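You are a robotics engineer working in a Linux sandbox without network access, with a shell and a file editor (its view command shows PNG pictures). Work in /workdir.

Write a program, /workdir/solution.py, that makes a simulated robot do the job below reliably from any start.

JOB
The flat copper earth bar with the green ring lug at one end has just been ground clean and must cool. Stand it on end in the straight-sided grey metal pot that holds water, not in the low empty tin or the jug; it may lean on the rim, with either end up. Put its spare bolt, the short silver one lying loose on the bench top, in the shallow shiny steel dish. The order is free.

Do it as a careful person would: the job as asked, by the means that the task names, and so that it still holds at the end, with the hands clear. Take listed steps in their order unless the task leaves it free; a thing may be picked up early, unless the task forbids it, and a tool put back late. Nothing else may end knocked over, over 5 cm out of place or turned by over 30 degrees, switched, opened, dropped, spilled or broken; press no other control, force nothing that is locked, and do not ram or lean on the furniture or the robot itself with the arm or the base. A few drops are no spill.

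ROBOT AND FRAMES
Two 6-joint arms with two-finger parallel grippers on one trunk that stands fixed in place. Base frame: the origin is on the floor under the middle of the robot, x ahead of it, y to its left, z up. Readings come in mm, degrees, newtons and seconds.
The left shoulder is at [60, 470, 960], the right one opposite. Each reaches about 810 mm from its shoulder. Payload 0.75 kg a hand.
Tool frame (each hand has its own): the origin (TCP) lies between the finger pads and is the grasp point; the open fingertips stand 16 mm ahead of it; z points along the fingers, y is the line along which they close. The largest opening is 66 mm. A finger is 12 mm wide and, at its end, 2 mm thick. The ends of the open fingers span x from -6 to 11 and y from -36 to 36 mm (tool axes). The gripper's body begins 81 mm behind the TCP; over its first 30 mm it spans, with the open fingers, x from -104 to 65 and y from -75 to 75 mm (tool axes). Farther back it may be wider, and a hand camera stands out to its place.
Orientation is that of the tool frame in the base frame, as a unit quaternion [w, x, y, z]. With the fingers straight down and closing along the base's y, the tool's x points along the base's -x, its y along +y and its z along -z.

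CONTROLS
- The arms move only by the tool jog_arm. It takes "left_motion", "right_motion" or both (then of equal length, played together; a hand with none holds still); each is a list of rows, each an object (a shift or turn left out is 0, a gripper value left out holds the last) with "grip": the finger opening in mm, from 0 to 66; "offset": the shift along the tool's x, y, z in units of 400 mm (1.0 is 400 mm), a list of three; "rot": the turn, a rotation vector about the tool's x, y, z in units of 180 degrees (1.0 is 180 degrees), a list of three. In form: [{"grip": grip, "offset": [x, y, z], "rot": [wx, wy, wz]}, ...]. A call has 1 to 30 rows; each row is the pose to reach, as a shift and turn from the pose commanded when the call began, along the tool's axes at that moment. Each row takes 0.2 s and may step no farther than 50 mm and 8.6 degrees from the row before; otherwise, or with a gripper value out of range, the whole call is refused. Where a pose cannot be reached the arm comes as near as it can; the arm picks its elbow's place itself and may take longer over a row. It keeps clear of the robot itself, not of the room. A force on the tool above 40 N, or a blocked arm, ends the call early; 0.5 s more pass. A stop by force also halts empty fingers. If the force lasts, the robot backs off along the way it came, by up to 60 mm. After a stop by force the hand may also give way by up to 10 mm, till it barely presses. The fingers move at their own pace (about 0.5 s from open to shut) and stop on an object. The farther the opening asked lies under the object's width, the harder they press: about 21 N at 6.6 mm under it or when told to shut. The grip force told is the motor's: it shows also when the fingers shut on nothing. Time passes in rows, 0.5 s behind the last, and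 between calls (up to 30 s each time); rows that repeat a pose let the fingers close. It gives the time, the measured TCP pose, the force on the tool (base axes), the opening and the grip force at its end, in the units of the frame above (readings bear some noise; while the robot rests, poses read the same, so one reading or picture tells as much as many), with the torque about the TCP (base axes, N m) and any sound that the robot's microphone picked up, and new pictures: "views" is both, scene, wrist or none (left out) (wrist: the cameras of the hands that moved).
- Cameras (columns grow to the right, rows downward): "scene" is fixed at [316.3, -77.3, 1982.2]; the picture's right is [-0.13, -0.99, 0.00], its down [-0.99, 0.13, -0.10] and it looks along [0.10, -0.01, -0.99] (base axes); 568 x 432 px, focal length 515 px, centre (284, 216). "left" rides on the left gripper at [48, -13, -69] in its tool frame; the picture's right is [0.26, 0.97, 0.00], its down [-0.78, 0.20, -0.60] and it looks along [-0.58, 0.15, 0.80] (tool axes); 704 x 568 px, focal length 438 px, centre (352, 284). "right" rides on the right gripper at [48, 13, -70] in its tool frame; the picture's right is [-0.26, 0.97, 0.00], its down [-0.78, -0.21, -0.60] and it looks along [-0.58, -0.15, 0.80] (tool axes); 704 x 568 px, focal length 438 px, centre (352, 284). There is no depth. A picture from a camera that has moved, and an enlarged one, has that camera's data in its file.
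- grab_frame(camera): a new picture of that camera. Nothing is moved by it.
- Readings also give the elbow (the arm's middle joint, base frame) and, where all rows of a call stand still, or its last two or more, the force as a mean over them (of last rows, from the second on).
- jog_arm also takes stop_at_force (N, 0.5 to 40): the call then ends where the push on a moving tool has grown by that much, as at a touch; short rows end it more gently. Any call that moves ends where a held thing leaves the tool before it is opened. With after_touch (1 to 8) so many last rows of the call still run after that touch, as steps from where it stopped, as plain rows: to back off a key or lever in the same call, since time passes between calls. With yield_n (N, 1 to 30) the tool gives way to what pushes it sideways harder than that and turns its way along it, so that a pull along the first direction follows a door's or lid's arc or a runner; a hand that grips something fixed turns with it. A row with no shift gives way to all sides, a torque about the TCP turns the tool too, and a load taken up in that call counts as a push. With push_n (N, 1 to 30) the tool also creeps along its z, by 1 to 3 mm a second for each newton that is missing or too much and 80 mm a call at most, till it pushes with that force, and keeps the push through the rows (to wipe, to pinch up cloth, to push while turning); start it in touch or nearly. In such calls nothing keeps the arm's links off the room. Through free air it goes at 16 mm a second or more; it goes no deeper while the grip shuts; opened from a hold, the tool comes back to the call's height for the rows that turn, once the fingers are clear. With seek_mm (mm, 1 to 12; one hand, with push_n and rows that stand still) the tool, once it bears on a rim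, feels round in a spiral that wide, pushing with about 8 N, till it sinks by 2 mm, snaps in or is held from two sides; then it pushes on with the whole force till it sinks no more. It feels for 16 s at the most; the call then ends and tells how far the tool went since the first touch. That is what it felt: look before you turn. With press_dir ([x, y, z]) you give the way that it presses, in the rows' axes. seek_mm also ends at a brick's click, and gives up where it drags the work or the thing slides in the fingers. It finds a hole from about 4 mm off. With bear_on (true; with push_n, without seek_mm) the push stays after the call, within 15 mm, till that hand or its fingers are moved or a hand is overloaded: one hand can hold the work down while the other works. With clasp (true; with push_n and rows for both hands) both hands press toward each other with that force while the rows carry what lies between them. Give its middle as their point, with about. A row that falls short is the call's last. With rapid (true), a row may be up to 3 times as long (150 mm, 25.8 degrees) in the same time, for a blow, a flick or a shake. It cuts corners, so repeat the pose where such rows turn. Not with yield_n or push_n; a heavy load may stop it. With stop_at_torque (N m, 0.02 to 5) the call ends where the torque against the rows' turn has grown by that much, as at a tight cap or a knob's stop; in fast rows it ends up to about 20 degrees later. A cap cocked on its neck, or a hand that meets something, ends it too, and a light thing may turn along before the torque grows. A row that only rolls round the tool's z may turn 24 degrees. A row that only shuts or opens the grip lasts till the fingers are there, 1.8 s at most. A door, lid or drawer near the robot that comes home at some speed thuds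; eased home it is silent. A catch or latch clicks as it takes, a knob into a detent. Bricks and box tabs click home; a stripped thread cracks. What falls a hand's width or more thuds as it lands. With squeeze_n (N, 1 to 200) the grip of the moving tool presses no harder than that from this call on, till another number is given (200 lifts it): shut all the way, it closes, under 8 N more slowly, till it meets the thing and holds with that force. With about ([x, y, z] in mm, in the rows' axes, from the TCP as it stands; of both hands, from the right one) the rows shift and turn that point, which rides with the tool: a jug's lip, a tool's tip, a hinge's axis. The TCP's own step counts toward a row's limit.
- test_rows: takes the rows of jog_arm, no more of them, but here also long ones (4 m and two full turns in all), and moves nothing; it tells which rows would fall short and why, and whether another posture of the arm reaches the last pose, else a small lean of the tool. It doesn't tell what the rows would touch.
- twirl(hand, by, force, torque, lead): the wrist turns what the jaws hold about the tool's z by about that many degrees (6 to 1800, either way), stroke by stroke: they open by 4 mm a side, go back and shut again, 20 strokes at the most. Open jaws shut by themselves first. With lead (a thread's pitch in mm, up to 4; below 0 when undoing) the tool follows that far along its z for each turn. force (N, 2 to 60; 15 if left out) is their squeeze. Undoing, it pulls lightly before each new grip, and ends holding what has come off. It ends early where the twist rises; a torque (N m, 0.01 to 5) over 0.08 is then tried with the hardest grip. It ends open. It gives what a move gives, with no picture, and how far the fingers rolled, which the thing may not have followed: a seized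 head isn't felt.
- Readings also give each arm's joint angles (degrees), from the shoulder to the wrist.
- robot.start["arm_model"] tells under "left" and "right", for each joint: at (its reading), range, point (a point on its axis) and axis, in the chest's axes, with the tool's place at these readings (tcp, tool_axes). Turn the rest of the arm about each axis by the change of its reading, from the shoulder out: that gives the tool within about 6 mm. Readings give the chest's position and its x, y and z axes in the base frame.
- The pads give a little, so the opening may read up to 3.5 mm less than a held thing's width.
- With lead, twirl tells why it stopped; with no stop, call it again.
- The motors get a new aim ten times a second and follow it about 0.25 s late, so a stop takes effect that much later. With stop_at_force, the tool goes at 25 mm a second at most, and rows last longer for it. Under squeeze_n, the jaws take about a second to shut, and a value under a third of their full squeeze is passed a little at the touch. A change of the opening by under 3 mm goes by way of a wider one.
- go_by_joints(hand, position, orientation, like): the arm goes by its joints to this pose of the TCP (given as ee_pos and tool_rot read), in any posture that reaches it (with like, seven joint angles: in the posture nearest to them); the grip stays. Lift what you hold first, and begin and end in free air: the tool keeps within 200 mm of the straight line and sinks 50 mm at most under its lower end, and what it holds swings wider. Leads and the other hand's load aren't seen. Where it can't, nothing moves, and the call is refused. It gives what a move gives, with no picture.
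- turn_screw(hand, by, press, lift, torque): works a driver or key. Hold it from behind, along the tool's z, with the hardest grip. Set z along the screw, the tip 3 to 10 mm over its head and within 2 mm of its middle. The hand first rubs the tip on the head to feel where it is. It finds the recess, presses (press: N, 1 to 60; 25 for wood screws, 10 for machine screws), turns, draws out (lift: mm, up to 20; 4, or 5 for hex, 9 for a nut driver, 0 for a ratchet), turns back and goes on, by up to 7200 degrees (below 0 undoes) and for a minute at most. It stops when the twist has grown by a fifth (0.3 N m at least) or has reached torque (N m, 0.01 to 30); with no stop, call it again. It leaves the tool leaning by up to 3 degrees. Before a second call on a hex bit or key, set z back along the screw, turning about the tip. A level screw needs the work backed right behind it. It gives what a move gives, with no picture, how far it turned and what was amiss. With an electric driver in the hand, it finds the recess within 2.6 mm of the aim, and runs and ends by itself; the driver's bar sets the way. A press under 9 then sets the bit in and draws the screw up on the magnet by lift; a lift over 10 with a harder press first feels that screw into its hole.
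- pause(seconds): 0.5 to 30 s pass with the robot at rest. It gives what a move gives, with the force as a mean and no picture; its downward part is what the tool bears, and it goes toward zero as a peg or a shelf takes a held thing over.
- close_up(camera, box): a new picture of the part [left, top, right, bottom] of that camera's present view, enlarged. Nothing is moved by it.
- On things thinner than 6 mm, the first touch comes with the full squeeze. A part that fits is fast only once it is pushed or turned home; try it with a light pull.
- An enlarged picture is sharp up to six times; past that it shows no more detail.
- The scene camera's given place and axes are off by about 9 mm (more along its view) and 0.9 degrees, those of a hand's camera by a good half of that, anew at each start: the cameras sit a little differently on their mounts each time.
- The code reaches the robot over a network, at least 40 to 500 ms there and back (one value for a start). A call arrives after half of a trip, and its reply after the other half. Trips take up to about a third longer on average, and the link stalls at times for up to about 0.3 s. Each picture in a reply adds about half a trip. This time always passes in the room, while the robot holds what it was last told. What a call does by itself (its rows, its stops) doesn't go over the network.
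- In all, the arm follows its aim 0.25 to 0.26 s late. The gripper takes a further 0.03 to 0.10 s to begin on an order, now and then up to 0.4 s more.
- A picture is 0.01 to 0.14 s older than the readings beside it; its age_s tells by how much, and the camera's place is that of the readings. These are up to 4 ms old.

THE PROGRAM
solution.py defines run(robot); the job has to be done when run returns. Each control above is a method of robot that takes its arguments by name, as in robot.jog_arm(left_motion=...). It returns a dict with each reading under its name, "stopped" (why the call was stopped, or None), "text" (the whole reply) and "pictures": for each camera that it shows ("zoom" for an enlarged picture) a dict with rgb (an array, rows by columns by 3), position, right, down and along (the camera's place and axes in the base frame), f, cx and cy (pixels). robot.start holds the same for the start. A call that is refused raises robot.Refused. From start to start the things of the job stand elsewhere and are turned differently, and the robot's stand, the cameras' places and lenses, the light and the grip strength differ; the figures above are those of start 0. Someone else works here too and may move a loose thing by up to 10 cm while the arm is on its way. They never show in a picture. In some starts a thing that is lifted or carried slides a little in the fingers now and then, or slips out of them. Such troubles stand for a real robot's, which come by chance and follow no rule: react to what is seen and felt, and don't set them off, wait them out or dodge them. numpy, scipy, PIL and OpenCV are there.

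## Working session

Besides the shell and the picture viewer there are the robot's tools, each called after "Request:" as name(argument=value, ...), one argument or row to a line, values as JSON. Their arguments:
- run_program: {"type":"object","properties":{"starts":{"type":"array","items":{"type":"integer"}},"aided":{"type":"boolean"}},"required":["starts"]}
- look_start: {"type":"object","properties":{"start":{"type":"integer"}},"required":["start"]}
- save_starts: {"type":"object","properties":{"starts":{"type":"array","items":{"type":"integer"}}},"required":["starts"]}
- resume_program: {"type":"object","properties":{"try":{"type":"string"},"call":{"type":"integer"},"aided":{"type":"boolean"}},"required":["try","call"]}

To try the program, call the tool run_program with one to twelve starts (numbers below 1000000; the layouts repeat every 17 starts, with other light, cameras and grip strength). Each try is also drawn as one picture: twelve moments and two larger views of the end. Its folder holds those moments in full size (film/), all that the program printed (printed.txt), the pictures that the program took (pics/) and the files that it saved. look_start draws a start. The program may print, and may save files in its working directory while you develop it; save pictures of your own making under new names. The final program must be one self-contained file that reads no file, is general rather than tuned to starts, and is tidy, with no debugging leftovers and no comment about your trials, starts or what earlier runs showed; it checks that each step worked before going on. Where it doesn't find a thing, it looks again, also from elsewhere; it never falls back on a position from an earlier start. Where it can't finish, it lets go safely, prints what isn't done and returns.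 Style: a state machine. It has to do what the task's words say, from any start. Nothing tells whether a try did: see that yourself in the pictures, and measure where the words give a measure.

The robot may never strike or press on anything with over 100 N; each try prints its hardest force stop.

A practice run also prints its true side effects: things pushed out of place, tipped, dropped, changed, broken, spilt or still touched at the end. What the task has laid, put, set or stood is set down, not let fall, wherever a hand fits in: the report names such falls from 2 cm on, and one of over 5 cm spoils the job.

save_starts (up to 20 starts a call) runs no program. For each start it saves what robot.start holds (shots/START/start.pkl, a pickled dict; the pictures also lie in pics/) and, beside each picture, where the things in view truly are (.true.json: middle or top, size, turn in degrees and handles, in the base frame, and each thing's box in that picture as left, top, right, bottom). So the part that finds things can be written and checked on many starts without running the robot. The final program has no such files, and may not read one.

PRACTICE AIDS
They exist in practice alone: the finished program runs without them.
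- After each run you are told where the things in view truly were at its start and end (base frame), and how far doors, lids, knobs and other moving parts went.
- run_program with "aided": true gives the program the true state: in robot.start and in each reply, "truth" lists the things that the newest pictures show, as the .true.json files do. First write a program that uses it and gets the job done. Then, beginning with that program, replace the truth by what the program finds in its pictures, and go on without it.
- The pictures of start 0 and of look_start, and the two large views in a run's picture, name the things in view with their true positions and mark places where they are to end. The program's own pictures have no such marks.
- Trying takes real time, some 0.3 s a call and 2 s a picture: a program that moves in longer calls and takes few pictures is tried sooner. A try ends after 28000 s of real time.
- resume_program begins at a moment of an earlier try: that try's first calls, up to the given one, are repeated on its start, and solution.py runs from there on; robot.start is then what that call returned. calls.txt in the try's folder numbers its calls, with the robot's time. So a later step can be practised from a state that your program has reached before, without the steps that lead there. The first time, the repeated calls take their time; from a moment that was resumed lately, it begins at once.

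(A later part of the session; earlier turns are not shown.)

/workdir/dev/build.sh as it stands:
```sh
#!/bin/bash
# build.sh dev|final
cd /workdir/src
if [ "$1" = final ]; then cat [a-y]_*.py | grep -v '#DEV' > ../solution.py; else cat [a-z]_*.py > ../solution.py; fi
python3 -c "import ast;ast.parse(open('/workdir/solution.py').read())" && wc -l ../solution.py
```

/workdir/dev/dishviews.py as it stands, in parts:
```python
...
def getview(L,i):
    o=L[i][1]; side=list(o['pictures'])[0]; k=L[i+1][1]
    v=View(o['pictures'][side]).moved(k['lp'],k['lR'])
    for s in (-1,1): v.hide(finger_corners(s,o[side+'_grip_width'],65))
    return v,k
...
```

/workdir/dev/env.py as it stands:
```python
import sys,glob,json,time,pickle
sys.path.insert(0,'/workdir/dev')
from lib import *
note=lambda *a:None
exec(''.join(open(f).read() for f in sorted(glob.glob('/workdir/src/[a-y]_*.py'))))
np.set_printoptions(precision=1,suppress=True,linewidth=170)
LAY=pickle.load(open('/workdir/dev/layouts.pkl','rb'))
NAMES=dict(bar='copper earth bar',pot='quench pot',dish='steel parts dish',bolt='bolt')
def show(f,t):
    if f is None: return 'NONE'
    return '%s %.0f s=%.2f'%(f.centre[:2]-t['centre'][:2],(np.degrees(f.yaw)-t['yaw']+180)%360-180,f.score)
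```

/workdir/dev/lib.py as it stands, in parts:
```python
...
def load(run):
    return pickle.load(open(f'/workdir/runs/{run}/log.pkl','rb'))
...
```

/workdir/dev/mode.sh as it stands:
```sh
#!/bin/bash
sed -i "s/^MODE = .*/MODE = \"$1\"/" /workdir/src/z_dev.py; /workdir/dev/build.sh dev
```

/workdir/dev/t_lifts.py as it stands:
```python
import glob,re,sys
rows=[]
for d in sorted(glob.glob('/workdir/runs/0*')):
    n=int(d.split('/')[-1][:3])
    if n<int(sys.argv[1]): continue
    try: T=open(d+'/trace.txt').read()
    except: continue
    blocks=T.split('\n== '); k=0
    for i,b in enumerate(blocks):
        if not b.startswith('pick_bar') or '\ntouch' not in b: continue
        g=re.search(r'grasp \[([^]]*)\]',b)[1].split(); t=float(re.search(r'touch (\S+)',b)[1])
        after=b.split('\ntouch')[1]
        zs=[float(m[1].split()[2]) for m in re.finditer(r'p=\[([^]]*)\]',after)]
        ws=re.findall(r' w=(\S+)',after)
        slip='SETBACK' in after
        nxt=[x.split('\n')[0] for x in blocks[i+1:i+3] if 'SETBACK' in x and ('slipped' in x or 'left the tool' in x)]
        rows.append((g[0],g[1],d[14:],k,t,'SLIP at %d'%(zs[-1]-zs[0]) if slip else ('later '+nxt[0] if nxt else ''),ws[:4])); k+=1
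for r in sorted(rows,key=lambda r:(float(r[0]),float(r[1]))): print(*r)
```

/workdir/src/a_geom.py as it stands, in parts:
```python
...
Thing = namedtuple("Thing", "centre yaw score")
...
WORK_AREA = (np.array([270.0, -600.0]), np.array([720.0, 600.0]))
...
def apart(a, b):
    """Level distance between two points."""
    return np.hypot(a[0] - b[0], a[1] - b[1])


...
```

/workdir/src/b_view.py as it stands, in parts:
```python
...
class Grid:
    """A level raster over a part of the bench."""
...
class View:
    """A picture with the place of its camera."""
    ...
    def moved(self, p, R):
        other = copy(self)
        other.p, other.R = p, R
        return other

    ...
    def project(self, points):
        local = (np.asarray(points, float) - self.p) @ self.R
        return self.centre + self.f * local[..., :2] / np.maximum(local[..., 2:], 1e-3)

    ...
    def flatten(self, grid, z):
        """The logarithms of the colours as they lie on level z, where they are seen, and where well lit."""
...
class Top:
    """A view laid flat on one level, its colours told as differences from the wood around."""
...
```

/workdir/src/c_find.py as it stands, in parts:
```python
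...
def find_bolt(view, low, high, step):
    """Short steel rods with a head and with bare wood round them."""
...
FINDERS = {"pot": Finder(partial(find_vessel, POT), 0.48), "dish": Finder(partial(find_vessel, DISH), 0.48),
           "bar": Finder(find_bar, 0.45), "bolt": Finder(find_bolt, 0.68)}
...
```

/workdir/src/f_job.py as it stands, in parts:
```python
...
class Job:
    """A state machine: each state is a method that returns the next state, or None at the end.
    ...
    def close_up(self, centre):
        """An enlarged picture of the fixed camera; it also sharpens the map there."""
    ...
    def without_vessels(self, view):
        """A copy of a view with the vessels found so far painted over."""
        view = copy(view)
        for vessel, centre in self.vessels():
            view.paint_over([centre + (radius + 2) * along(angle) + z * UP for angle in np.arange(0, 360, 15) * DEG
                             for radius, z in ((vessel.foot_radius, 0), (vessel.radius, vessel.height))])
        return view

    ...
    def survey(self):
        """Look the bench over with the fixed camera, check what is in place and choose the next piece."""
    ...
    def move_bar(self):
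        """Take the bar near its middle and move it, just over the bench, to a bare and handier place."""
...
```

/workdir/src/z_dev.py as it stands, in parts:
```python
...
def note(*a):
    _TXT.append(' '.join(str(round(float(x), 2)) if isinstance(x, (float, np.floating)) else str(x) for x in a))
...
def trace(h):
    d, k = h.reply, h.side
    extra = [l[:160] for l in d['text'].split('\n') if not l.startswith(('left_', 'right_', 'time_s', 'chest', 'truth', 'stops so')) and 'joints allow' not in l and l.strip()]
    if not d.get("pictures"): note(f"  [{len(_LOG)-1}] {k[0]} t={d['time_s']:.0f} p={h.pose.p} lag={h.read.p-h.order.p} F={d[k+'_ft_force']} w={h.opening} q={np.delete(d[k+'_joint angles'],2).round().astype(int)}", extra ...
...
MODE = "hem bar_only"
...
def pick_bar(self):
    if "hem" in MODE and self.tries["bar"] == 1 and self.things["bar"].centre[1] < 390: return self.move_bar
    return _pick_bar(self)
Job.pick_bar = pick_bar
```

Request:
run_program(
  starts=[42,47,49,53],
  aided=true,
)

```text
start 42: the program ran to its end; ended at 149 s after 79 calls; force stops 0; side effects: none; picture: runs/030_start42/film.png
truly, at the start (base frame, mm): copper earth bar middle [385.0, 432.0, 862.0], turned 77.0 degrees; quench pot middle [374.0, 223.0, 910.0], turned 55.0 degrees; bolt middle [399.0, -288.0, 868.0], turned -80.0 degrees; steel parts dish middle [407.0, -32.0, 881.0], turned 59.0 degrees; vice jaw middle [308.0, -535.0, 930.0], slid to 0.0 (shut 0.0, open 80.0); vice screw bar middle [233.0, -535.0, 906.0], turned to 0.0 degrees (shut 0.0, open 200.0); tool drawer middle [483.0, 137.0, 753.0], slid to 0.0 (shut 0.0, open 320.0)
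truly, at the end (base frame, mm): copper earth bar middle [371.0, 262.0, 949.0], turned -63.0 degrees; quench pot middle [374.0, 223.0, 910.0], turned 55.0 degrees; bolt middle [399.0, -288.0, 868.0], turned -80.0 degrees; steel parts dish middle [407.0, -32.0, 881.0], turned 59.0 degrees; vice jaw middle [308.0, -535.0, 930.0], slid to 0.0 (shut 0.0, open 80.0); vice screw bar middle [233.0, -535.0, 906.0], turned to 0.0 degrees (shut 0.0, open 200.0); stone cover middle [375.0, 817.0, 975.0], turned to 0.0 degrees (shut 0.0, open 85.0)
truly, parts that move: vice jaw slides from 0 (shut) to 80 (open) mm: 0 at the start, 0 to 0 on the way, 0 at the end; vice screw bar turns from 0 (shut) to 200 (open) degrees: 0 at the start, 0 to 0 on the way, 0 at the end; tool drawer slides from 0 (shut) to 320 (open) mm: 0 at the start, 0 to 0 on the way, 0 at the end; stone cover turns from 0 (shut) to 85 (open) degrees: 0 at the start, 0 to 0 on the way, 0 at the end; grinder drawer slides from 0 (shut) to 320 (open) mm: 0 at the start, 0 to 0 on the way, 0 at the end
pick_bar: the bar has slipped out of the fingers
NOT DONE: the bolt is not seen in the dish.
The bar is in the pot.

start 47: the program ran to its end; ended at 115 s after 67 calls; force stops 0; side effects: none; picture: runs/030_start47/film.png
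truly, at the start (base frame, mm): copper earth bar middle [523.0, 325.0, 862.0], turned 148.0 degrees; quench pot middle [460.0, 76.0, 910.0], turned 3.0 degrees; bolt middle [443.0, -212.0, 868.0], turned 0.0 degrees; steel parts dish middle [428.0, -82.0, 881.0], turned 79.0 degrees
truly, at the end (base frame, mm): copper earth bar middle [443.0, 111.0, 949.0], turned -70.0 degrees; quench pot middle [460.0, 76.0, 910.0], turned 3.0 degrees; bolt middle [443.0, -212.0, 868.0], turned 0.0 degrees; steel parts dish middle [428.0, -82.0, 881.0], turned 79.0 degrees; vice jaw middle [358.0, -585.0, 930.0], slid to 0.0 (shut 0.0, open 80.0); vice screw bar middle [283.0, -585.0, 906.0], turned to 0.0 degrees (shut 0.0, open 200.0)
truly, parts that move: vice jaw slides from 0 (shut) to 80 (open) mm: 0 at the start, 0 to 0 on the way, 0 at the end; vice screw bar turns from 0 (shut) to 200 (open) degrees: 0 at the start, 0 to 0 on the way, 0 at the end; grinder drawer slides from 0 (shut) to 320 (open) mm: 0 at the start, 0 to 0 on the way, 0 at the end; tool drawer slides from 0 (shut) to 320 (open) mm: 0 at the start, 0 to 0 on the way, 0 at the end; jack release valve turns from 0 (shut) to 180 (open) degrees: 0 at the start, 0 to 0 on the way, 0 at the end; jack pump lever turns from -8 (shut) to 40 (open) degrees: -0 at the start, -0 to -0 on the way, -0 at the end
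move_bar: the bar is not where it was
NOT DONE: the bolt is not seen in the dish.
The bar is in the pot.

start 49: the program ran to its end; ended at 151 s after 83 calls; force stops 0; side effects: none; picture: runs/030_start49/film.png
truly, at the start (base frame, mm): copper earth bar middle [530.0, 173.0, 862.0], turned -109.0 degrees; quench pot middle [467.0, 4.0, 910.0], turned 146.0 degrees; bolt middle [419.0, -411.0, 868.0], turned -83.0 degrees; steel parts dish middle [492.0, -175.0, 881.0], turned 81.0 degrees
truly, at the end (base frame, mm): copper earth bar middle [453.0, 9.0, 930.0], turned -26.0 degrees; quench pot middle [467.0, 4.0, 910.0], turned 146.0 degrees; bolt middle [419.0, -411.0, 868.0], turned -83.0 degrees; steel parts dish middle [492.0, -175.0, 881.0], turned 81.0 degrees; vice jaw middle [357.0, -635.0, 930.0], slid to 0.0 (shut 0.0, open 80.0); vice screw bar middle [283.0, -635.0, 906.0], turned to 0.0 degrees (shut 0.0, open 200.0)
truly, parts that move: vice jaw slides from 0 (shut) to 80 (open) mm: 0 at the start, 0 to 0 on the way, 0 at the end; vice screw bar turns from 0 (shut) to 200 (open) degrees: 0 at the start, 0 to 0 on the way, 0 at the end; tool drawer slides from 0 (shut) to 320 (open) mm: 0 at the start, 0 to 0 on the way, 0 at the end; jack release valve turns from 0 (shut) to 180 (open) degrees: 0 at the start, 0 to 0 on the way, 0 at the end
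move_bar: the bar has slipped out of the fingers
NOT DONE: the bolt is not seen in the dish.
The bar is in the pot.

start 53: the program ran to its end; ended at 147 s after 86 calls; force stops 0; side effects: none; picture: runs/030_start53/film.png
truly, at the start (base frame, mm): copper earth bar middle [486.0, 226.0, 862.0], turned 2.0 degrees; quench pot middle [549.0, 103.0, 910.0], turned -175.0 degrees; bolt middle [482.0, -366.0, 868.0], turned 81.0 degrees; steel parts dish middle [470.0, -163.0, 881.0], turned -37.0 degrees
truly, at the end (base frame, mm): copper earth bar middle [529.0, 136.0, 949.0], turned -65.0 degrees; quench pot middle [549.0, 103.0, 910.0], turned -175.0 degrees; bolt middle [482.0, -366.0, 868.0], turned 81.0 degrees; steel parts dish middle [470.0, -163.0, 881.0], turned -37.0 degrees; vice jaw middle [358.0, -585.0, 930.0], slid to 0.0 (shut 0.0, open 80.0); vice screw bar middle [283.0, -585.0, 906.0], turned to 0.0 degrees (shut 0.0, open 200.0)
truly, parts that move: vice jaw slides from 0 (shut) to 80 (open) mm: 0 at the start, 0 to 0 on the way, 0 at the end; vice screw bar turns from 0 (shut) to 200 (open) degrees: 0 at the start, 0 to 0 on the way, 0 at the end; tool drawer slides from 0 (shut) to 320 (open) mm: 0 at the start, 0 to 0 on the way, 0 at the end
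move_bar: the bar is not where it was
pick_bar: the bar has slipped out of the fingers
NOT DONE: the bolt is not seen in the dish.
The bar is in the pot.
```

```bash
cd /workdir; for s in 42 47 49 53; do echo "--- $s"; grep -E "^==|^find bar|SETBACK|grasp|touch|^move|again" runs/030_start$s/trace.txt | cut -c1-130 | tr '\n' '|'; echo; done; awk '/== move_bar/{n++} /== back_off/{if(n)exit} n' runs/030_start49/trace.txt | tail -8 | cut -c1-250; python3 dev/t_lifts.py 30; for s in 42 49 53 50 47; do grep -H -c "slipped\|left the tool" runs/0{15,18,25}_start$s/printed.txt 2>/dev/null; done
```

```text
--- 42
== survey|find bar [(array([390., 406.]), 77, 0.88)]|== pick_bar|grasp [ 0. 10.] 0.08 -51.0 125.98 29.31|find bar [(array([390., 406.]), 77, 0.84)]|again [0.  0.3 0. ] -0.27 0.82|again [ 0.  -1.2  0. ] 0.41 0.87|again [-0.3 -1.   0. ] -0.12 0.83|touch 2.16|SETBACK the bar has slipped out of the fingers|== back_off|== survey|find bar [(array([383., 387.]), 78, 0.88)]|== pick_bar|grasp [0. 0.] 33.46 -51.0 115.04 16.93|find bar [(array([383., 387.]), 78, 0.85)]|again [0.1 0.1 0. ] -0.03 0.85|again [ 0.1 -0.1  0. ] 0.11 0.77|again [-0.2 -0.3  0. ] -0.2 0.82|touch 2.64|== turn_bar|== place_bar|touch -4.2|== survey|
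--- 47
== survey|find bar [(array([528., 339.]), 147, 0.88)]|== pick_bar|== move_bar|move [-12.2  68.9   0. ] 17.83|grasp [180.   0.] 5.0 0 94.62 123.74|find bar [(array([528., 340.]), 147, 0.86)]|again [ 3.4 -3.8  0. ] 0.34 0.23|SETBACK the bar is not where it was|== back_off|== survey|find bar [(array([462., 318.]), 129, 0.85)]|== pick_bar|grasp [ 0. 10.] 1.46 -51.0 32.35 41.6|find bar [(array([462., 318.]), 129, 0.84)]|again [ 0.3 -0.1  0. ] 0.2 0.82|again [-0.9  0.6  0. ] -0.6 0.84|again [ 0.2 -0.5  0. ] 0.01 0.85|touch 2.54|== turn_bar|== place_bar|touch -2.45|== survey|
--- 49
== survey|find bar [(array([541., 179.]), 251, 0.84)]|== pick_bar|== move_bar|move [ 6.9 39.4  0. ] 12.95|grasp [ 0. 10.] 14.83 0 29.54 40.8|find bar [(array([541., 180.]), 250, 0.84)]|again [0.3 1.1 0. ] -0.24 0.87|again [ 0.2 -0.2  0. ] -0.11 0.87|again [-0.2 -0.4  0. ] -0.03 0.88|touch 1.65|SETBACK the bar has slipped out of the fingers|== back_off|== survey|find bar [(array([538., 180.]), 250, 0.84)]|== pick_bar|grasp [ 0. 10.] 0.54 -51.0 44.77 90.5|find bar [(array([538., 181.]), 250, 0.79)]|again [0.4 0.4 0. ] -0.37 0.85|again [0.3 0.7 0. ] -0.03 0.84|again [-0.6 -1.4  0. ] 0.32 0.83|touch 1.58|== turn_bar|== place_bar|touch -4.11|== survey|
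--- 53
== survey|find bar [(array([490., 238.]), 2, 0.87)]|== pick_bar|== move_bar|move [-6.9 39.4  0. ] 4.98|grasp [ 0. 30.] 25.0 0 60.43 31.66|find bar [(array([490., 238.]), 2, 0.86)]|again [11.7 34.4  0. ] -23.76 0.4|SETBACK the bar is not where it was|== back_off|== survey|find bar [(array([500., 303.]), 329, 0.88)]|== pick_bar|grasp [ 0. 10.] 0.0 -51.0 102.25 72.52|find bar [(array([500., 304.]), 329, 0.87)]|again [0.1 0.  0. ] -0.17 0.86|again [ 2.2 -1.1  0. ] 0.03 0.83|again [-0.6  0.2  0. ] -0.01 0.86|touch 2.48|SETBACK the bar has slipped out of the fingers|== back_off|== survey|find bar [(array([495., 306.]), 328, 0.88)]|== pick_bar|grasp [ 0. 10.] 0.0 -51.0 96.65 77.79|find bar [(array([495., 306.]), 328, 0.87)]|again [ 0.1 -0.   0. ] -0.12 0.85|again [ 0.9 -0.4  0. ] -0.13 0.86|again [-0.8  0.6  0. ] -0.22 0.85|touch 2.8|== turn_bar|== place_bar|touch 2.35|== survey|
  [23] l t=35 p=[540.8 174.7 879. ] lag=[ 1.  -1.   9.2] F=[3.7, -1.3, 9.3] w=35.5 q=[ 30  46  53   8  79 -83] 
  [24] l t=36 p=[540.9 174.6 879. ] lag=[ 1.1 -1.1 11.2] F=[2.4, -0.6, 11.1] w=35.5 q=[ 30  46  53   8  79 -83] 
  [25] l t=37 p=[540.8 174.7 879. ] lag=[ 1.  -1.   4.2] F=[0.0, 1.6, 3.3] w=35.8 q=[ 30  46  53   8  80 -83] 
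touch 1.65
  [26] l t=39 p=[540.4 174.7 879.2] lag=[ 0.6 -1.   4.4] F=[-11.4, 8.1, 1.6] w=17.1 q=[ 30  46  53   8  80 -83] 
  [27] l t=41 p=[536.6 174.8 888.3] lag=[ -3.8   0.1 -10.9] F=[-12.3, 6.6, -5.5] w=0.0 q=[ 30  47  51   8  83 -83] 
  [28] l t=42 p=[537.3 174.4 888.3] lag=[ -3.1  -0.3 -10.9] F=[19.7, -10.8, 1.1] w=36.2 q=[ 30  46  51   8  82 -83] 
SETBACK the bar has slipped out of the fingers
0. 0. 030_start42 1 2.64  ['17.2', '18.0', '18.0', '18.1']
0. 10. 030_start42 0 2.16 SLIP at 132 ['17.0', '17.8', '0.0']
0. 10. 030_start47 0 2.54  ['17.5', '18.1', '18.1', '18.1']
0. 10. 030_start49 0 1.58  ['17.1', '18.0', '18.0', '18.1']
0. 10. 030_start53 0 2.48 SLIP at 60 ['17.2', '17.7', '0.0']
0. 10. 030_start53 1 2.8  ['17.3', '17.7', '17.7', '17.7']
runs/015_start42/printed.txt:0
runs/018_start49/printed.txt:4
runs/018_start53/printed.txt:3
runs/025_start53/printed.txt:0
runs/015_start50/printed.txt:1
runs/015_start47/printed.txt:2
```

```bash
cd /workdir; python3 - <<'E'
p='src/z_dev.py'; s=open(p).read()
s=s.replace('''    if "hem" in MODE and self.tries["bar"] == 1 and self.things["bar"].centre[1] < 390: return self.move_bar
''','''    if "hem" in MODE and not getattr(self, "hemmed", 0):
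        nxt = self.move_bar(); self.hemmed = 1; return nxt
''')
open(p,'w').write(s)
E
dev/mode.sh "hem bar_only"
```

```text
1273 ../solution.py
```

Request:
run_program(
  starts=[42,41,58],
  aided=true,
)

```text
start 42: the program ran to its end; ended at 171 s after 93 calls; force stops 0; side effects: none; picture: runs/031_start42/film.png
truly, at the start (base frame, mm): copper earth bar middle [385.0, 432.0, 862.0], turned 77.0 degrees; quench pot middle [374.0, 223.0, 910.0], turned 55.0 degrees; bolt middle [399.0, -288.0, 868.0], turned -80.0 degrees; steel parts dish middle [407.0, -32.0, 881.0], turned 59.0 degrees; vice jaw middle [308.0, -535.0, 930.0], slid to 0.0 (shut 0.0, open 80.0); vice screw bar middle [233.0, -535.0, 906.0], turned to 0.0 degrees (shut 0.0, open 200.0); tool drawer middle [483.0, 137.0, 753.0], slid to 0.0 (shut 0.0, open 320.0)
truly, at the end (base frame, mm): copper earth bar middle [373.0, 263.0, 949.0], turned -95.0 degrees; quench pot middle [374.0, 223.0, 910.0], turned 55.0 degrees; bolt middle [399.0, -288.0, 868.0], turned -80.0 degrees; steel parts dish middle [407.0, -32.0, 881.0], turned 59.0 degrees; vice jaw middle [308.0, -535.0, 930.0], slid to 0.0 (shut 0.0, open 80.0); vice screw bar middle [233.0, -535.0, 906.0], turned to 0.0 degrees (shut 0.0, open 200.0); stone cover middle [375.0, 817.0, 975.0], turned to 0.0 degrees (shut 0.0, open 85.0)
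truly, parts that move: vice jaw slides from 0 (shut) to 80 (open) mm: 0 at the start, 0 to 0 on the way, 0 at the end; vice screw bar turns from 0 (shut) to 200 (open) degrees: 0 at the start, 0 to 0 on the way, 0 at the end; tool drawer slides from 0 (shut) to 320 (open) mm: 0 at the start, 0 to 0 on the way, 0 at the end; stone cover turns from 0 (shut) to 85 (open) degrees: 0 at the start, 0 to 0 on the way, 0 at the end; grinder drawer slides from 0 (shut) to 320 (open) mm: 0 at the start, 0 to 0 on the way, 0 at the end
NOT DONE: the bolt is not seen in the dish.
The bar is in the pot.

start 41: the program ran to its end; ended at 198 s after 114 calls; force stops 0; side effects: none; picture: runs/031_start41/film.png
truly, at the start (base frame, mm): copper earth bar middle [365.0, 197.0, 862.0], turned 36.0 degrees; quench pot middle [363.0, 6.0, 910.0], turned -161.0 degrees; bolt middle [509.0, -392.0, 868.0], turned -102.0 degrees; steel parts dish middle [465.0, -148.0, 881.0], turned -177.0 degrees; stone cover middle [375.0, 717.0, 975.0], turned to 0.0 degrees (shut 0.0, open 85.0); plaited rope middle [521.0, 808.0, 971.0]
truly, at the end (base frame, mm): copper earth bar middle [356.0, 44.0, 949.0], turned -72.0 degrees; quench pot middle [363.0, 6.0, 910.0], turned -161.0 degrees; bolt middle [509.0, -392.0, 868.0], turned -102.0 degrees; steel parts dish middle [465.0, -148.0, 881.0], turned -177.0 degrees; vice jaw middle [308.0, -635.0, 930.0], slid to 0.0 (shut 0.0, open 80.0); vice screw bar middle [233.0, -635.0, 906.0], turned to 0.0 degrees (shut 0.0, open 200.0)
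truly, parts that move: stone cover turns from 0 (shut) to 85 (open) degrees: 0 at the start, 0 to 0 on the way, 0 at the end; vice jaw slides from 0 (shut) to 80 (open) mm: 0 at the start, 0 to 0 on the way, 0 at the end; vice screw bar turns from 0 (shut) to 200 (open) degrees: 0 at the start, 0 to 0 on the way, 0 at the end; tool drawer slides from 0 (shut) to 320 (open) mm: 0 at the start, 0 to 0 on the way, 0 at the end
pick_bar: the bar has slipped out of the fingers
NOT DONE: the bolt is not seen in the dish.
The bar is in the pot.

start 58: the program ran to its end; ended at 168 s after 99 calls; force stops 0; side effects: none; picture: runs/031_start58/film.png
truly, at the start (base frame, mm): copper earth bar middle [365.0, 197.0, 862.0], turned 36.0 degrees; quench pot middle [363.0, 6.0, 910.0], turned -161.0 degrees; bolt middle [509.0, -392.0, 868.0], turned -102.0 degrees; steel parts dish middle [465.0, -148.0, 881.0], turned -177.0 degrees; sanding block middle [625.0, -125.0, 875.0], turned -32.0 degrees; tool drawer middle [483.0, 37.0, 753.0], slid to 0.0 (shut 0.0, open 320.0)
truly, at the end (base frame, mm): copper earth bar middle [354.0, 43.0, 948.0], turned -66.0 degrees; quench pot middle [363.0, 6.0, 910.0], turned -161.0 degrees; bolt middle [509.0, -392.0, 868.0], turned -102.0 degrees; steel parts dish middle [465.0, -148.0, 881.0], turned -177.0 degrees; vice jaw middle [307.0, -635.0, 930.0], slid to 0.0 (shut 0.0, open 80.0); vice screw bar middle [233.0, -635.0, 906.0], turned to 0.0 degrees (shut 0.0, open 200.0)
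truly, parts that move: tool drawer slides from 0 (shut) to 320 (open) mm: 0 at the start, 0 to 0 on the way, 0 at the end; vice jaw slides from 0 (shut) to 80 (open) mm: 0 at the start, 0 to 0 on the way, 0 at the end; vice screw bar turns from 0 (shut) to 200 (open) degrees: 0 at the start, 0 to 0 on the way, 0 at the end; grinder drawer slides from 0 (shut) to 320 (open) mm: 0 at the start, 0 to 0 on the way, 0 at the end
NOT DONE: the bolt is not seen in the dish.
The bar is in the pot.
```

```bash
cd /workdir; for s in 42 41 58; do echo "--- $s"; grep -E "^==|^find bar|SETBACK|grasp|touch|^move|bar_in" runs/031_start$s/trace.txt | cut -c1-130 | tr '\n' '|'; echo; done; awk '/^touch/{n++} /== back_off/{if(n)exit} n' runs/031_start58/trace.txt | cut -c1-120; python3 dev/t_lifts.py 31; grep -B4 SETBACK runs/031_start41/trace.txt | cut -c1-200
```

```text
--- 42
== survey|find bar [(array([390., 406.]), 77, 0.88)]|== pick_bar|move [-20.   34.6   0. ] 9.38|grasp [0. 0.] 5.0 0 117.73 87.66|find bar [(array([390., 406.]), 77, 0.85)]|touch 1.41|touch -0.4|== back_off|== survey|bar_in_pot 0 0.0|find bar [(array([371., 436.]), 77, 0.88)]|== pick_bar|grasp [ 0. 10.] 0.0 -51.0 114.93 53.69|find bar [(array([371., 436.]), 77, 0.81)]|touch 0.95|== turn_bar|== place_bar|touch -1.07|bar_in_pot 163 0.01|== survey|bar_in_pot 412 0.0|
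--- 41
== survey|find bar [(array([359., 206.]), 36, 0.84)]|== pick_bar|move [100.   0.   0.] 10.92|grasp [0. 0.] 5.0 0 131.95 50.77|find bar [(array([359., 207.]), 36, 0.84)]|touch 3.39|touch 0.1|== back_off|== survey|bar_in_pot 0 0.01|find bar [(array([460., 206.]), 36, 0.86)]|== pick_bar|grasp [ 0. 10.] 0.01 -51.0 118.04 29.78|find bar [(array([460., 206.]), 36, 0.86)]|touch 3.53|SETBACK the bar has slipped out of the fingers|== back_off|== survey|bar_in_pot 0 0.01|find bar [(array([455., 211.]), 36, 0.86)]|== pick_bar|grasp [ 0. 10.] 0.0 -51.0 125.51 30.51|find bar [(array([455., 211.]), 36, 0.86)]|touch 2.99|== turn_bar|== place_bar|touch 2.27|bar_in_pot 156 0.0|== survey|bar_in_pot 150 0.01|
--- 58
== survey|find bar [(array([374., 186.]), 36, 0.83)]|== pick_bar|move [65.8 23.9  0. ] 11.23|grasp [0. 0.] 5.0 0 139.04 49.73|find bar [(array([374., 186.]), 36, 0.8)]|touch 3.36|touch 0.0|== back_off|== survey|bar_in_pot 0 0.0|find bar [(array([441., 208.]), 36, 0.86)]|== pick_bar|grasp [ 0. 10.] 0.0 -51.0 133.65 35.33|find bar [(array([441., 208.]), 36, 0.76)]|touch 2.88|== turn_bar|== place_bar|touch -1.47|bar_in_pot 201 0.01|== survey|bar_in_pot 271 0.01|
touch 3.36
  [25] l t=40 p=[377.  188.2 879.4] lag=[ 1.2 -1.3  5.7] F=[5.2, -3.2, 8.1] w=17.2 q=[ 41  18 103   0  59  78] 
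  [26] l t=41 p=[372.3 191.5 885.4] lag=[ -4.7   3.3 -14. ] F=[0.2, 0.4, -11.1] w=17.3 q=[ 41  17 102   0  62  78] 
  [27] l t=44 p=[439.8 212.  900.3] lag=[-3.  -0.1  0.9] F=[-14.2, 8.7, -2.7] w=17.3 q=[33 22 92  0 65 70] 
  [28] l t=45 p=[440.6 212.5 899.3] lag=[-2.2  0.4  1.9] F=[-13.5, 7.3, -1.9] w=17.3 q=[33 22 92  0 65 70] 
  [29] l t=46 p=[440.8 212.3 899.1] lag=[-2.   0.2  3.7] F=[-6.2, 3.8, 2.0] w=17.3 q=[33 22 92  0 65 70] 
  [30] l t=47 p=[441.2 211.8 897.3] lag=[-1.6 -0.3  3.9] F=[-6.1, 4.3, 2.9] w=17.3 q=[33 22 92  0 65 70] 
  [31] l t=48 p=[442.1 211.4 895.8] lag=[-0.7 -0.7  4.4] F=[-5.0, 3.2, 3.0] w=17.3 q=[33 22 92  1 65 69] 
  [32] l t=49 p=[442.9 210.9 895. ] lag=[ 0.1 -1.2  5.6] F=[1.0, -2.2, 4.8] w=17.3 q=[33 22 92  1 64 69] 
  [33] l t=50 p=[442.9 210.7 894.1] lag=[ 0.1 -1.4  6.7] F=[2.1, -1.8, 4.8] w=17.3 q=[33 22 92  1 64 69] 
  [34] l t=51 p=[442.5 211.3 891.4] lag=[-0.3 -0.8  6. ] F=[3.4, -2.1, 5.7] w=17.3 q=[33 23 92  1 64 69] 
  [35] l t=52 p=[442.5 211.  889.4] lag=[-0.3 -1.1  6. ] F=[2.7, -1.5, 5.2] w=17.3 q=[33 23 92  1 63 69] 
  [36] l t=53 p=[442.6 210.9 887.2] lag=[-0.2 -1.2  5.8] F=[1.8, -0.2, 5.8] w=17.3 q=[33 23 93  1 63 69] 
  [37] l t=54 p=[442.6 210.9 884.5] lag=[-0.2 -1.2  5.1] F=[0.0, 1.0, 4.9] w=17.3 q=[33 23 93  1 63 69] 
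  [38] l t=55 p=[443.1 210.7 883.8] lag=[ 0.3 -1.4  6.4] F=[2.8, -1.2, 6.4] w=17.3 q=[33 23 93  1 62 69] 
  [39] l t=56 p=[443.1 210.6 881.8] lag=[ 0.3 -1.5  6.4] F=[2.8, -1.6, 5.3] w=17.3 q=[33 24 93  1 62 69] 
  [40] l t=57 p=[443.  210.5 879.5] lag=[ 0.2 -1.6  6.1] F=[3.2, -1.8, 7.3] w=17.3 q=[33 24 93  1 62 69] 
  [41] l t=58 p=[443.1 210.5 879.4] lag=[ 0.3 -1.6  8. ] F=[4.4, -1.5, 12.4] w=17.3 q=[33 24 93  1 62 69] 
  [42] l t=59 p=[443.4 210.3 879.3] lag=[ 0.6 -1.8  9.9] F=[4.2, -1.6, 15.0] w=17.3 q=[33 24 93  1 62 69] 
  [43] l t=60 p=[444.2 209.8 879.4] lag=[ 1.4 -2.3 12. ] F=[3.2, -2.0, 17.9] w=17.3 q=[33 24 93  1 61 69] 
  [44] l t=62 p=[444.  209.8 879.5] lag=[ 1.2 -2.3  5.1] F=[-3.2, 1.4, 2.4] w=17.2 q=[33 24 93  1 62 69] 
touch 0.0
  [45] l t=64 p=[444.  209.1 879.9] lag=[ 1.2 -3.   5.5] F=[-2.4, 0.4, -1.5] w=36.6 q=[33 24 93  1 62 69] 
0. 0. 031_start41 0 3.39  ['17.2', '17.2', '17.2', '17.2']
0. 0. 031_start42 0 1.41  ['17.1', '17.1', '17.1', '17.1']
0. 0. 031_start58 0 3.36  ['17.2', '17.3', '17.3', '17.3']
0. 10. 031_start41 1 3.53 SLIP at 50 ['17.0', '17.9', '0.1']
0. 10. 031_start41 2 2.99  ['17.1', '18.0', '18.0', '18.0']
0. 10. 031_start42 1 0.95  ['17.3', '18.0', '18.0', '18.1']
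0. 10. 031_start58 1 2.88  ['17.6', '17.4', '17.4', '17.5']
touch 3.53
  [67] l t=95 p=[423.5 179.9 880.9] lag=[2.1 0.5 2.5] F=[-1.1, 1.7, 5.2] w=17.0 q=[ 43  28  87 -11  64  84] 
  [68] l t=97 p=[423.5 180.  880.9] lag=[2.1 0.6 2.5] F=[1.2, -1.2, 6.8] w=17.9 q=[ 43  28  87 -11  64  84] 
  [69] l t=100 p=[421.9 182.2 930.9] lag=[0. 0. 0.] F=[4.8, -3.1, 5.8] w=0.1 q=[ 43  25  80 -10  75  82] ['stopped in row 9 (left hand): the held thing left the tool; the commanded pose is now the mea
SETBACK the bar has slipped out of the fingers
```

```bash
cd /workdir; cat >> src/z_dev.py <<'E'
if "probe" in MODE:
    def _probe(self):
        self.survey()
        out = []
        for name, (search, least) in FINDERS.items():
            for rough in search(self.without_vessels(self.scene), *WORK_AREA, 1.8)[:3]:
                if rough.score > 0.7 * least and apart(rough.centre, self.things[name].centre) > 30:
                    f = [t for t in search(self.without_vessels(self.close_up(rough.centre)), rough.centre[:2] - 25, rough.centre[:2] + 25, 0.8) if apart(t.centre, rough.centre) < 25]
                    out.append(f"{name} {rough.centre[:2].round()} {rough.score:.2f}/{f[0].score if f else 0:.2f}")
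        note("PROBE", {k: round(float(t.score), 2) for k, t in self.things.items()}, out)
    Job.run = _probe
E
dev/mode.sh "probe"
```

```text
1284 ../solution.py
```

Request:
run_program(
  starts=[40,44,55,57,50,49],
  aided=true,
)

```text
start 40: the program ran to its end; ended at 13 s after 10 calls; force stops 0; side effects: none; picture: runs/032_start40/film.png
truly, at the start (base frame, mm): copper earth bar middle [418.0, 309.0, 862.0], turned -104.0 degrees; quench pot middle [435.0, 54.0, 910.0], turned -6.0 degrees; bolt middle [514.0, -375.0, 868.0], turned 134.0 degrees; steel parts dish middle [398.0, -220.0, 881.0], turned 119.0 degrees; tool drawer middle [483.0, 37.0, 753.0], slid to 0.0 (shut 0.0, open 320.0); sanding block middle [625.0, -125.0, 875.0], turned -32.0 degrees
truly, at the end (base frame, mm): copper earth bar middle [418.0, 309.0, 862.0], turned -104.0 degrees; quench pot middle [435.0, 54.0, 910.0], turned -6.0 degrees; bolt middle [514.0, -375.0, 868.0], turned 134.0 degrees; steel parts dish middle [398.0, -220.0, 881.0], turned 119.0 degrees; vice jaw middle [307.0, -635.0, 930.0], slid to 0.0 (shut 0.0, open 80.0); vice screw bar middle [233.0, -635.0, 906.0], turned to 0.0 degrees (shut 0.0, open 200.0)
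truly, parts that move: tool drawer slides from 0 (shut) to 320 (open) mm: 0 at the start, 0 to 0 on the way, 0 at the end; vice jaw slides from 0 (shut) to 80 (open) mm: 0 at the start, 0 to 0 on the way, 0 at the end; vice screw bar turns from 0 (shut) to 200 (open) degrees: 0 at the start, 0 to 0 on the way, 0 at the end

start 44: the program ran to its end; ended at 13 s after 8 calls; force stops 0; side effects: none; picture: runs/032_start44/film.png
truly, at the start (base frame, mm): copper earth bar middle [501.0, 337.0, 862.0], turned -100.0 degrees; quench pot middle [347.0, 166.0, 910.0], turned 23.0 degrees; bolt middle [354.0, -245.0, 868.0], turned -9.0 degrees; steel parts dish middle [420.0, -87.0, 881.0], turned -64.0 degrees; sanding block middle [625.0, -75.0, 875.0], turned -32.0 degrees; tool drawer middle [483.0, 87.0, 753.0], slid to 0.0 (shut 0.0, open 320.0)
truly, at the end (base frame, mm): copper earth bar middle [501.0, 337.0, 862.0], turned -100.0 degrees; quench pot middle [347.0, 166.0, 910.0], turned 23.0 degrees; bolt middle [354.0, -245.0, 868.0], turned -9.0 degrees; steel parts dish middle [420.0, -87.0, 881.0], turned -64.0 degrees; vice jaw middle [308.0, -585.0, 930.0], slid to 0.0 (shut 0.0, open 80.0); vice screw bar middle [233.0, -585.0, 906.0], turned to 0.0 degrees (shut 0.0, open 200.0)
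truly, parts that move: tool drawer slides from 0 (shut) to 320 (open) mm: 0 at the start, 0 to 0 on the way, 0 at the end; vice jaw slides from 0 (shut) to 80 (open) mm: 0 at the start, 0 to 0 on the way, 0 at the end; vice screw bar turns from 0 (shut) to 200 (open) degrees: 0 at the start, 0 to 0 on the way, 0 at the end

start 55: the program ran to its end; ended at 18 s after 9 calls; force stops 0; side effects: none; picture: runs/032_start55/film.png
truly, at the start (base frame, mm): copper earth bar middle [418.0, 295.0, 862.0], turned 62.0 degrees; quench pot middle [346.0, 72.0, 910.0], turned -86.0 degrees; bolt middle [434.0, -267.0, 868.0], turned 110.0 degrees; steel parts dish middle [373.0, -125.0, 881.0], turned 176.0 degrees; tool drawer middle [483.0, 87.0, 753.0], slid to 0.0 (shut 0.0, open 320.0); sanding block middle [625.0, -75.0, 875.0], turned -32.0 degrees
truly, at the end (base frame, mm): copper earth bar middle [418.0, 295.0, 862.0], turned 62.0 degrees; quench pot middle [346.0, 72.0, 910.0], turned -86.0 degrees; bolt middle [434.0, -267.0, 868.0], turned 110.0 degrees; steel parts dish middle [373.0, -125.0, 881.0], turned 176.0 degrees; vice jaw middle [308.0, -585.0, 930.0], slid to 0.0 (shut 0.0, open 80.0); vice screw bar middle [233.0, -585.0, 906.0], turned to 0.0 degrees (shut 0.0, open 200.0)
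truly, parts that move: tool drawer slides from 0 (shut) to 320 (open) mm: 0 at the start, 0 to 0 on the way, 0 at the end; vice jaw slides from 0 (shut) to 80 (open) mm: 0 at the start, 0 to 0 on the way, 0 at the end; vice screw bar turns from 0 (shut) to 200 (open) degrees: 0 at the start, 0 to 0 on the way, 0 at the end

start 57: the program ran to its end; ended at 13 s after 10 calls; force stops 0; side effects: none; picture: runs/032_start57/film.png
truly, at the start (base frame, mm): copper earth bar middle [418.0, 309.0, 862.0], turned -104.0 degrees; quench pot middle [435.0, 54.0, 910.0], turned -6.0 degrees; bolt middle [514.0, -375.0, 868.0], turned 134.0 degrees; steel parts dish middle [398.0, -220.0, 881.0], turned 119.0 degrees; sanding block middle [625.0, -125.0, 875.0], turned -32.0 degrees; tool drawer middle [483.0, 37.0, 753.0], slid to 0.0 (shut 0.0, open 320.0)
truly, at the end (base frame, mm): copper earth bar middle [418.0, 309.0, 862.0], turned -104.0 degrees; quench pot middle [435.0, 54.0, 910.0], turned -6.0 degrees; bolt middle [514.0, -375.0, 868.0], turned 134.0 degrees; steel parts dish middle [398.0, -220.0, 881.0], turned 119.0 degrees; vice jaw middle [308.0, -635.0, 930.0], slid to 0.0 (shut 0.0, open 80.0); vice screw bar middle [233.0, -635.0, 906.0], turned to 0.0 degrees (shut 0.0, open 200.0)
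truly, parts that move: tool drawer slides from 0 (shut) to 320 (open) mm: 0 at the start, 0 to 0 on the way, 0 at the end; vice jaw slides from 0 (shut) to 80 (open) mm: 0 at the start, 0 to 0 on the way, 0 at the end; vice screw bar turns from 0 (shut) to 200 (open) degrees: 0 at the start, 0 to 0 on the way, 0 at the end

start 50: the program ran to its end; ended at 13 s after 8 calls; force stops 0; side effects: none; picture: runs/032_start50/film.png
truly, at the start (base frame, mm): copper earth bar middle [429.0, 309.0, 862.0], turned 129.0 degrees; quench pot middle [401.0, 34.0, 910.0], turned -176.0 degrees; bolt middle [601.0, -399.0, 868.0], turned -92.0 degrees; steel parts dish middle [511.0, -162.0, 881.0], turned 177.0 degrees
truly, at the end (base frame, mm): copper earth bar middle [429.0, 309.0, 862.0], turned 129.0 degrees; quench pot middle [401.0, 34.0, 910.0], turned -176.0 degrees; bolt middle [601.0, -399.0, 868.0], turned -92.0 degrees; steel parts dish middle [511.0, -162.0, 881.0], turned 177.0 degrees; vice jaw middle [358.0, -635.0, 930.0], slid to 0.0 (shut 0.0, open 80.0); vice screw bar middle [283.0, -635.0, 906.0], turned to 0.0 degrees (shut 0.0, open 200.0)
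truly, parts that move: vice jaw slides from 0 (shut) to 80 (open) mm: 0 at the start, 0 to 0 on the way, 0 at the end; vice screw bar turns from 0 (shut) to 200 (open) degrees: 0 at the start, 0 to 0 on the way, 0 at the end

start 49: the program ran to its end; ended at 12 s after 8 calls; force stops 0; side effects: none; picture: runs/032_start49/film.png
truly, at the start (base frame, mm): copper earth bar middle [530.0, 173.0, 862.0], turned -109.0 degrees; quench pot middle [467.0, 4.0, 910.0], turned 146.0 degrees; bolt middle [419.0, -411.0, 868.0], turned -83.0 degrees; steel parts dish middle [492.0, -175.0, 881.0], turned 81.0 degrees
truly, at the end (base frame, mm): copper earth bar middle [530.0, 173.0, 862.0], turned -109.0 degrees; quench pot middle [467.0, 4.0, 910.0], turned 146.0 degrees; bolt middle [419.0, -411.0, 868.0], turned -83.0 degrees; steel parts dish middle [492.0, -175.0, 881.0], turned 81.0 degrees; vice jaw middle [357.0, -635.0, 930.0], slid to 0.0 (shut 0.0, open 80.0); vice screw bar middle [283.0, -635.0, 906.0], turned to 0.0 degrees (shut 0.0, open 200.0)
truly, parts that move: vice jaw slides from 0 (shut) to 80 (open) mm: 0 at the start, 0 to 0 on the way, 0 at the end; vice screw bar turns from 0 (shut) to 200 (open) degrees: 0 at the start, 0 to 0 on the way, 0 at the end
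```

```bash
cd /workdir; grep PROBE runs/032*/trace.txt
```

```text
runs/032_start40/trace.txt:PROBE {'pot': 0.74, 'dish': 0.75, 'bar': 0.84, 'bolt': 0.95} ['pot [696. 573.] 0.41/0.33', 'bolt [ 682. -607.] 0.67/0.75', 'bolt [ 668. -634.] 0.57/0.70']
runs/032_start44/trace.txt:PROBE {'pot': 0.79, 'dish': 0.7, 'bar': 0.86, 'bolt': 0.96} ['bolt [ 654. -614.] 0.58/0.64']
runs/032_start49/trace.txt:PROBE {'pot': 0.72, 'dish': 0.69, 'bar': 0.84, 'bolt': 0.95} ['dish [ 420. -589.] 0.37/0.33']
runs/032_start50/trace.txt:PROBE {'pot': 0.81, 'dish': 0.76, 'bar': 0.81, 'bolt': 0.98} ['bolt [ 729. -617.] 0.56/0.71']
runs/032_start55/trace.txt:PROBE {'pot': 0.74, 'dish': 0.63, 'bar': 0.86, 'bolt': 0.93} ['bolt [ 636. -602.] 0.57/0.65', 'bolt [714. -76.] 0.49/0.49']
runs/032_start57/trace.txt:PROBE {'pot': 0.8, 'dish': 0.71, 'bar': 0.85, 'bolt': 0.96} ['pot [696. 562.] 0.39/0.26', 'bolt [ 631. -652.] 0.57/0.34', 'bolt [ 718. -132.] 0.50/0.49']
```

```bash
cd /workdir/dev; cat > t_false.py <<'E'
from dishviews import *
import ast
C=[]
for run,cs in (('032_start40',[(682,-607),(668,-634)]),('032_start44',[(654,-614)]),('032_start50',[(729,-617)]),('032_start55',[(636,-602),(714,-76)]),('032_start57',[(718,-132)])):
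    Z=[View(o['pictures']['zoom']) for t,o in load(run) if t=='close_up']
    for c in cs:
        c=np.r_[c,860.]; C.append((run,min(Z,key=lambda z:np.linalg.norm(z.project(c)-z.size/2)),c,0))
j=Job.__new__(Job); j.things={'dish':Thing(np.array([361,-221,860.]),0,1),'pot':None}
L=load('026_start79'); c=np.array([413,-310.,860])
C.append(('79z',j.without_vessels(View(L[18][1]['pictures']['zoom'])),c,1))
C.append(('79z',j.without_vessels(View(L[26][1]['pictures']['zoom'])),c,1))
v,k=getview(L,22); C.append(('79w',j.without_vessels(v.moved(k['p'],k['R'])),c,1))
v,k=getview(load('028_start45'),[int(m[1]) for m in re.finditer(r"\[(\d+)\] pic \['left",open('/workdir/runs/028_start45/trace.txt').read())][1]); C.append(('45w',v.moved(k['p'],k['R']),np.array([575,367,860.]),0))
if __name__=='__main__':
    ims=[];lab=[]
    for tag,v,c,ok in C:
        f=[t for t in find_bolt(v,c[:2]-25,c[:2]+25,0.8) if apart(t.centre,c)<25]
        g=Grid(c-70,c+70,0.8); top=Top(v,g,868)
        a=(np.exp(v.flatten(g,868)[0])-10); b=np.dstack([top.steel*255]*3)
        ims.append(np.vstack([a,b])); lab.append('%s %.2f'%(tag[-3:],f[0].score if f else 0))
    print(lab)
    W=np.hstack(ims); Image.fromarray(np.clip(W,0,255).astype(np.uint8)).resize((W.shape[1]*3//4,W.shape[0]*3//4)).save('/tmp/v.png')
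E
python3 t_false.py
```

```text
['t40 0.75', 't40 0.70', 't44 0.60', 't50 0.70', 't55 0.65', 't55 0.51', 't57 0.48', '79z 0.75', '79z 0.74', '79w 0.70', '45w 0.67']
```

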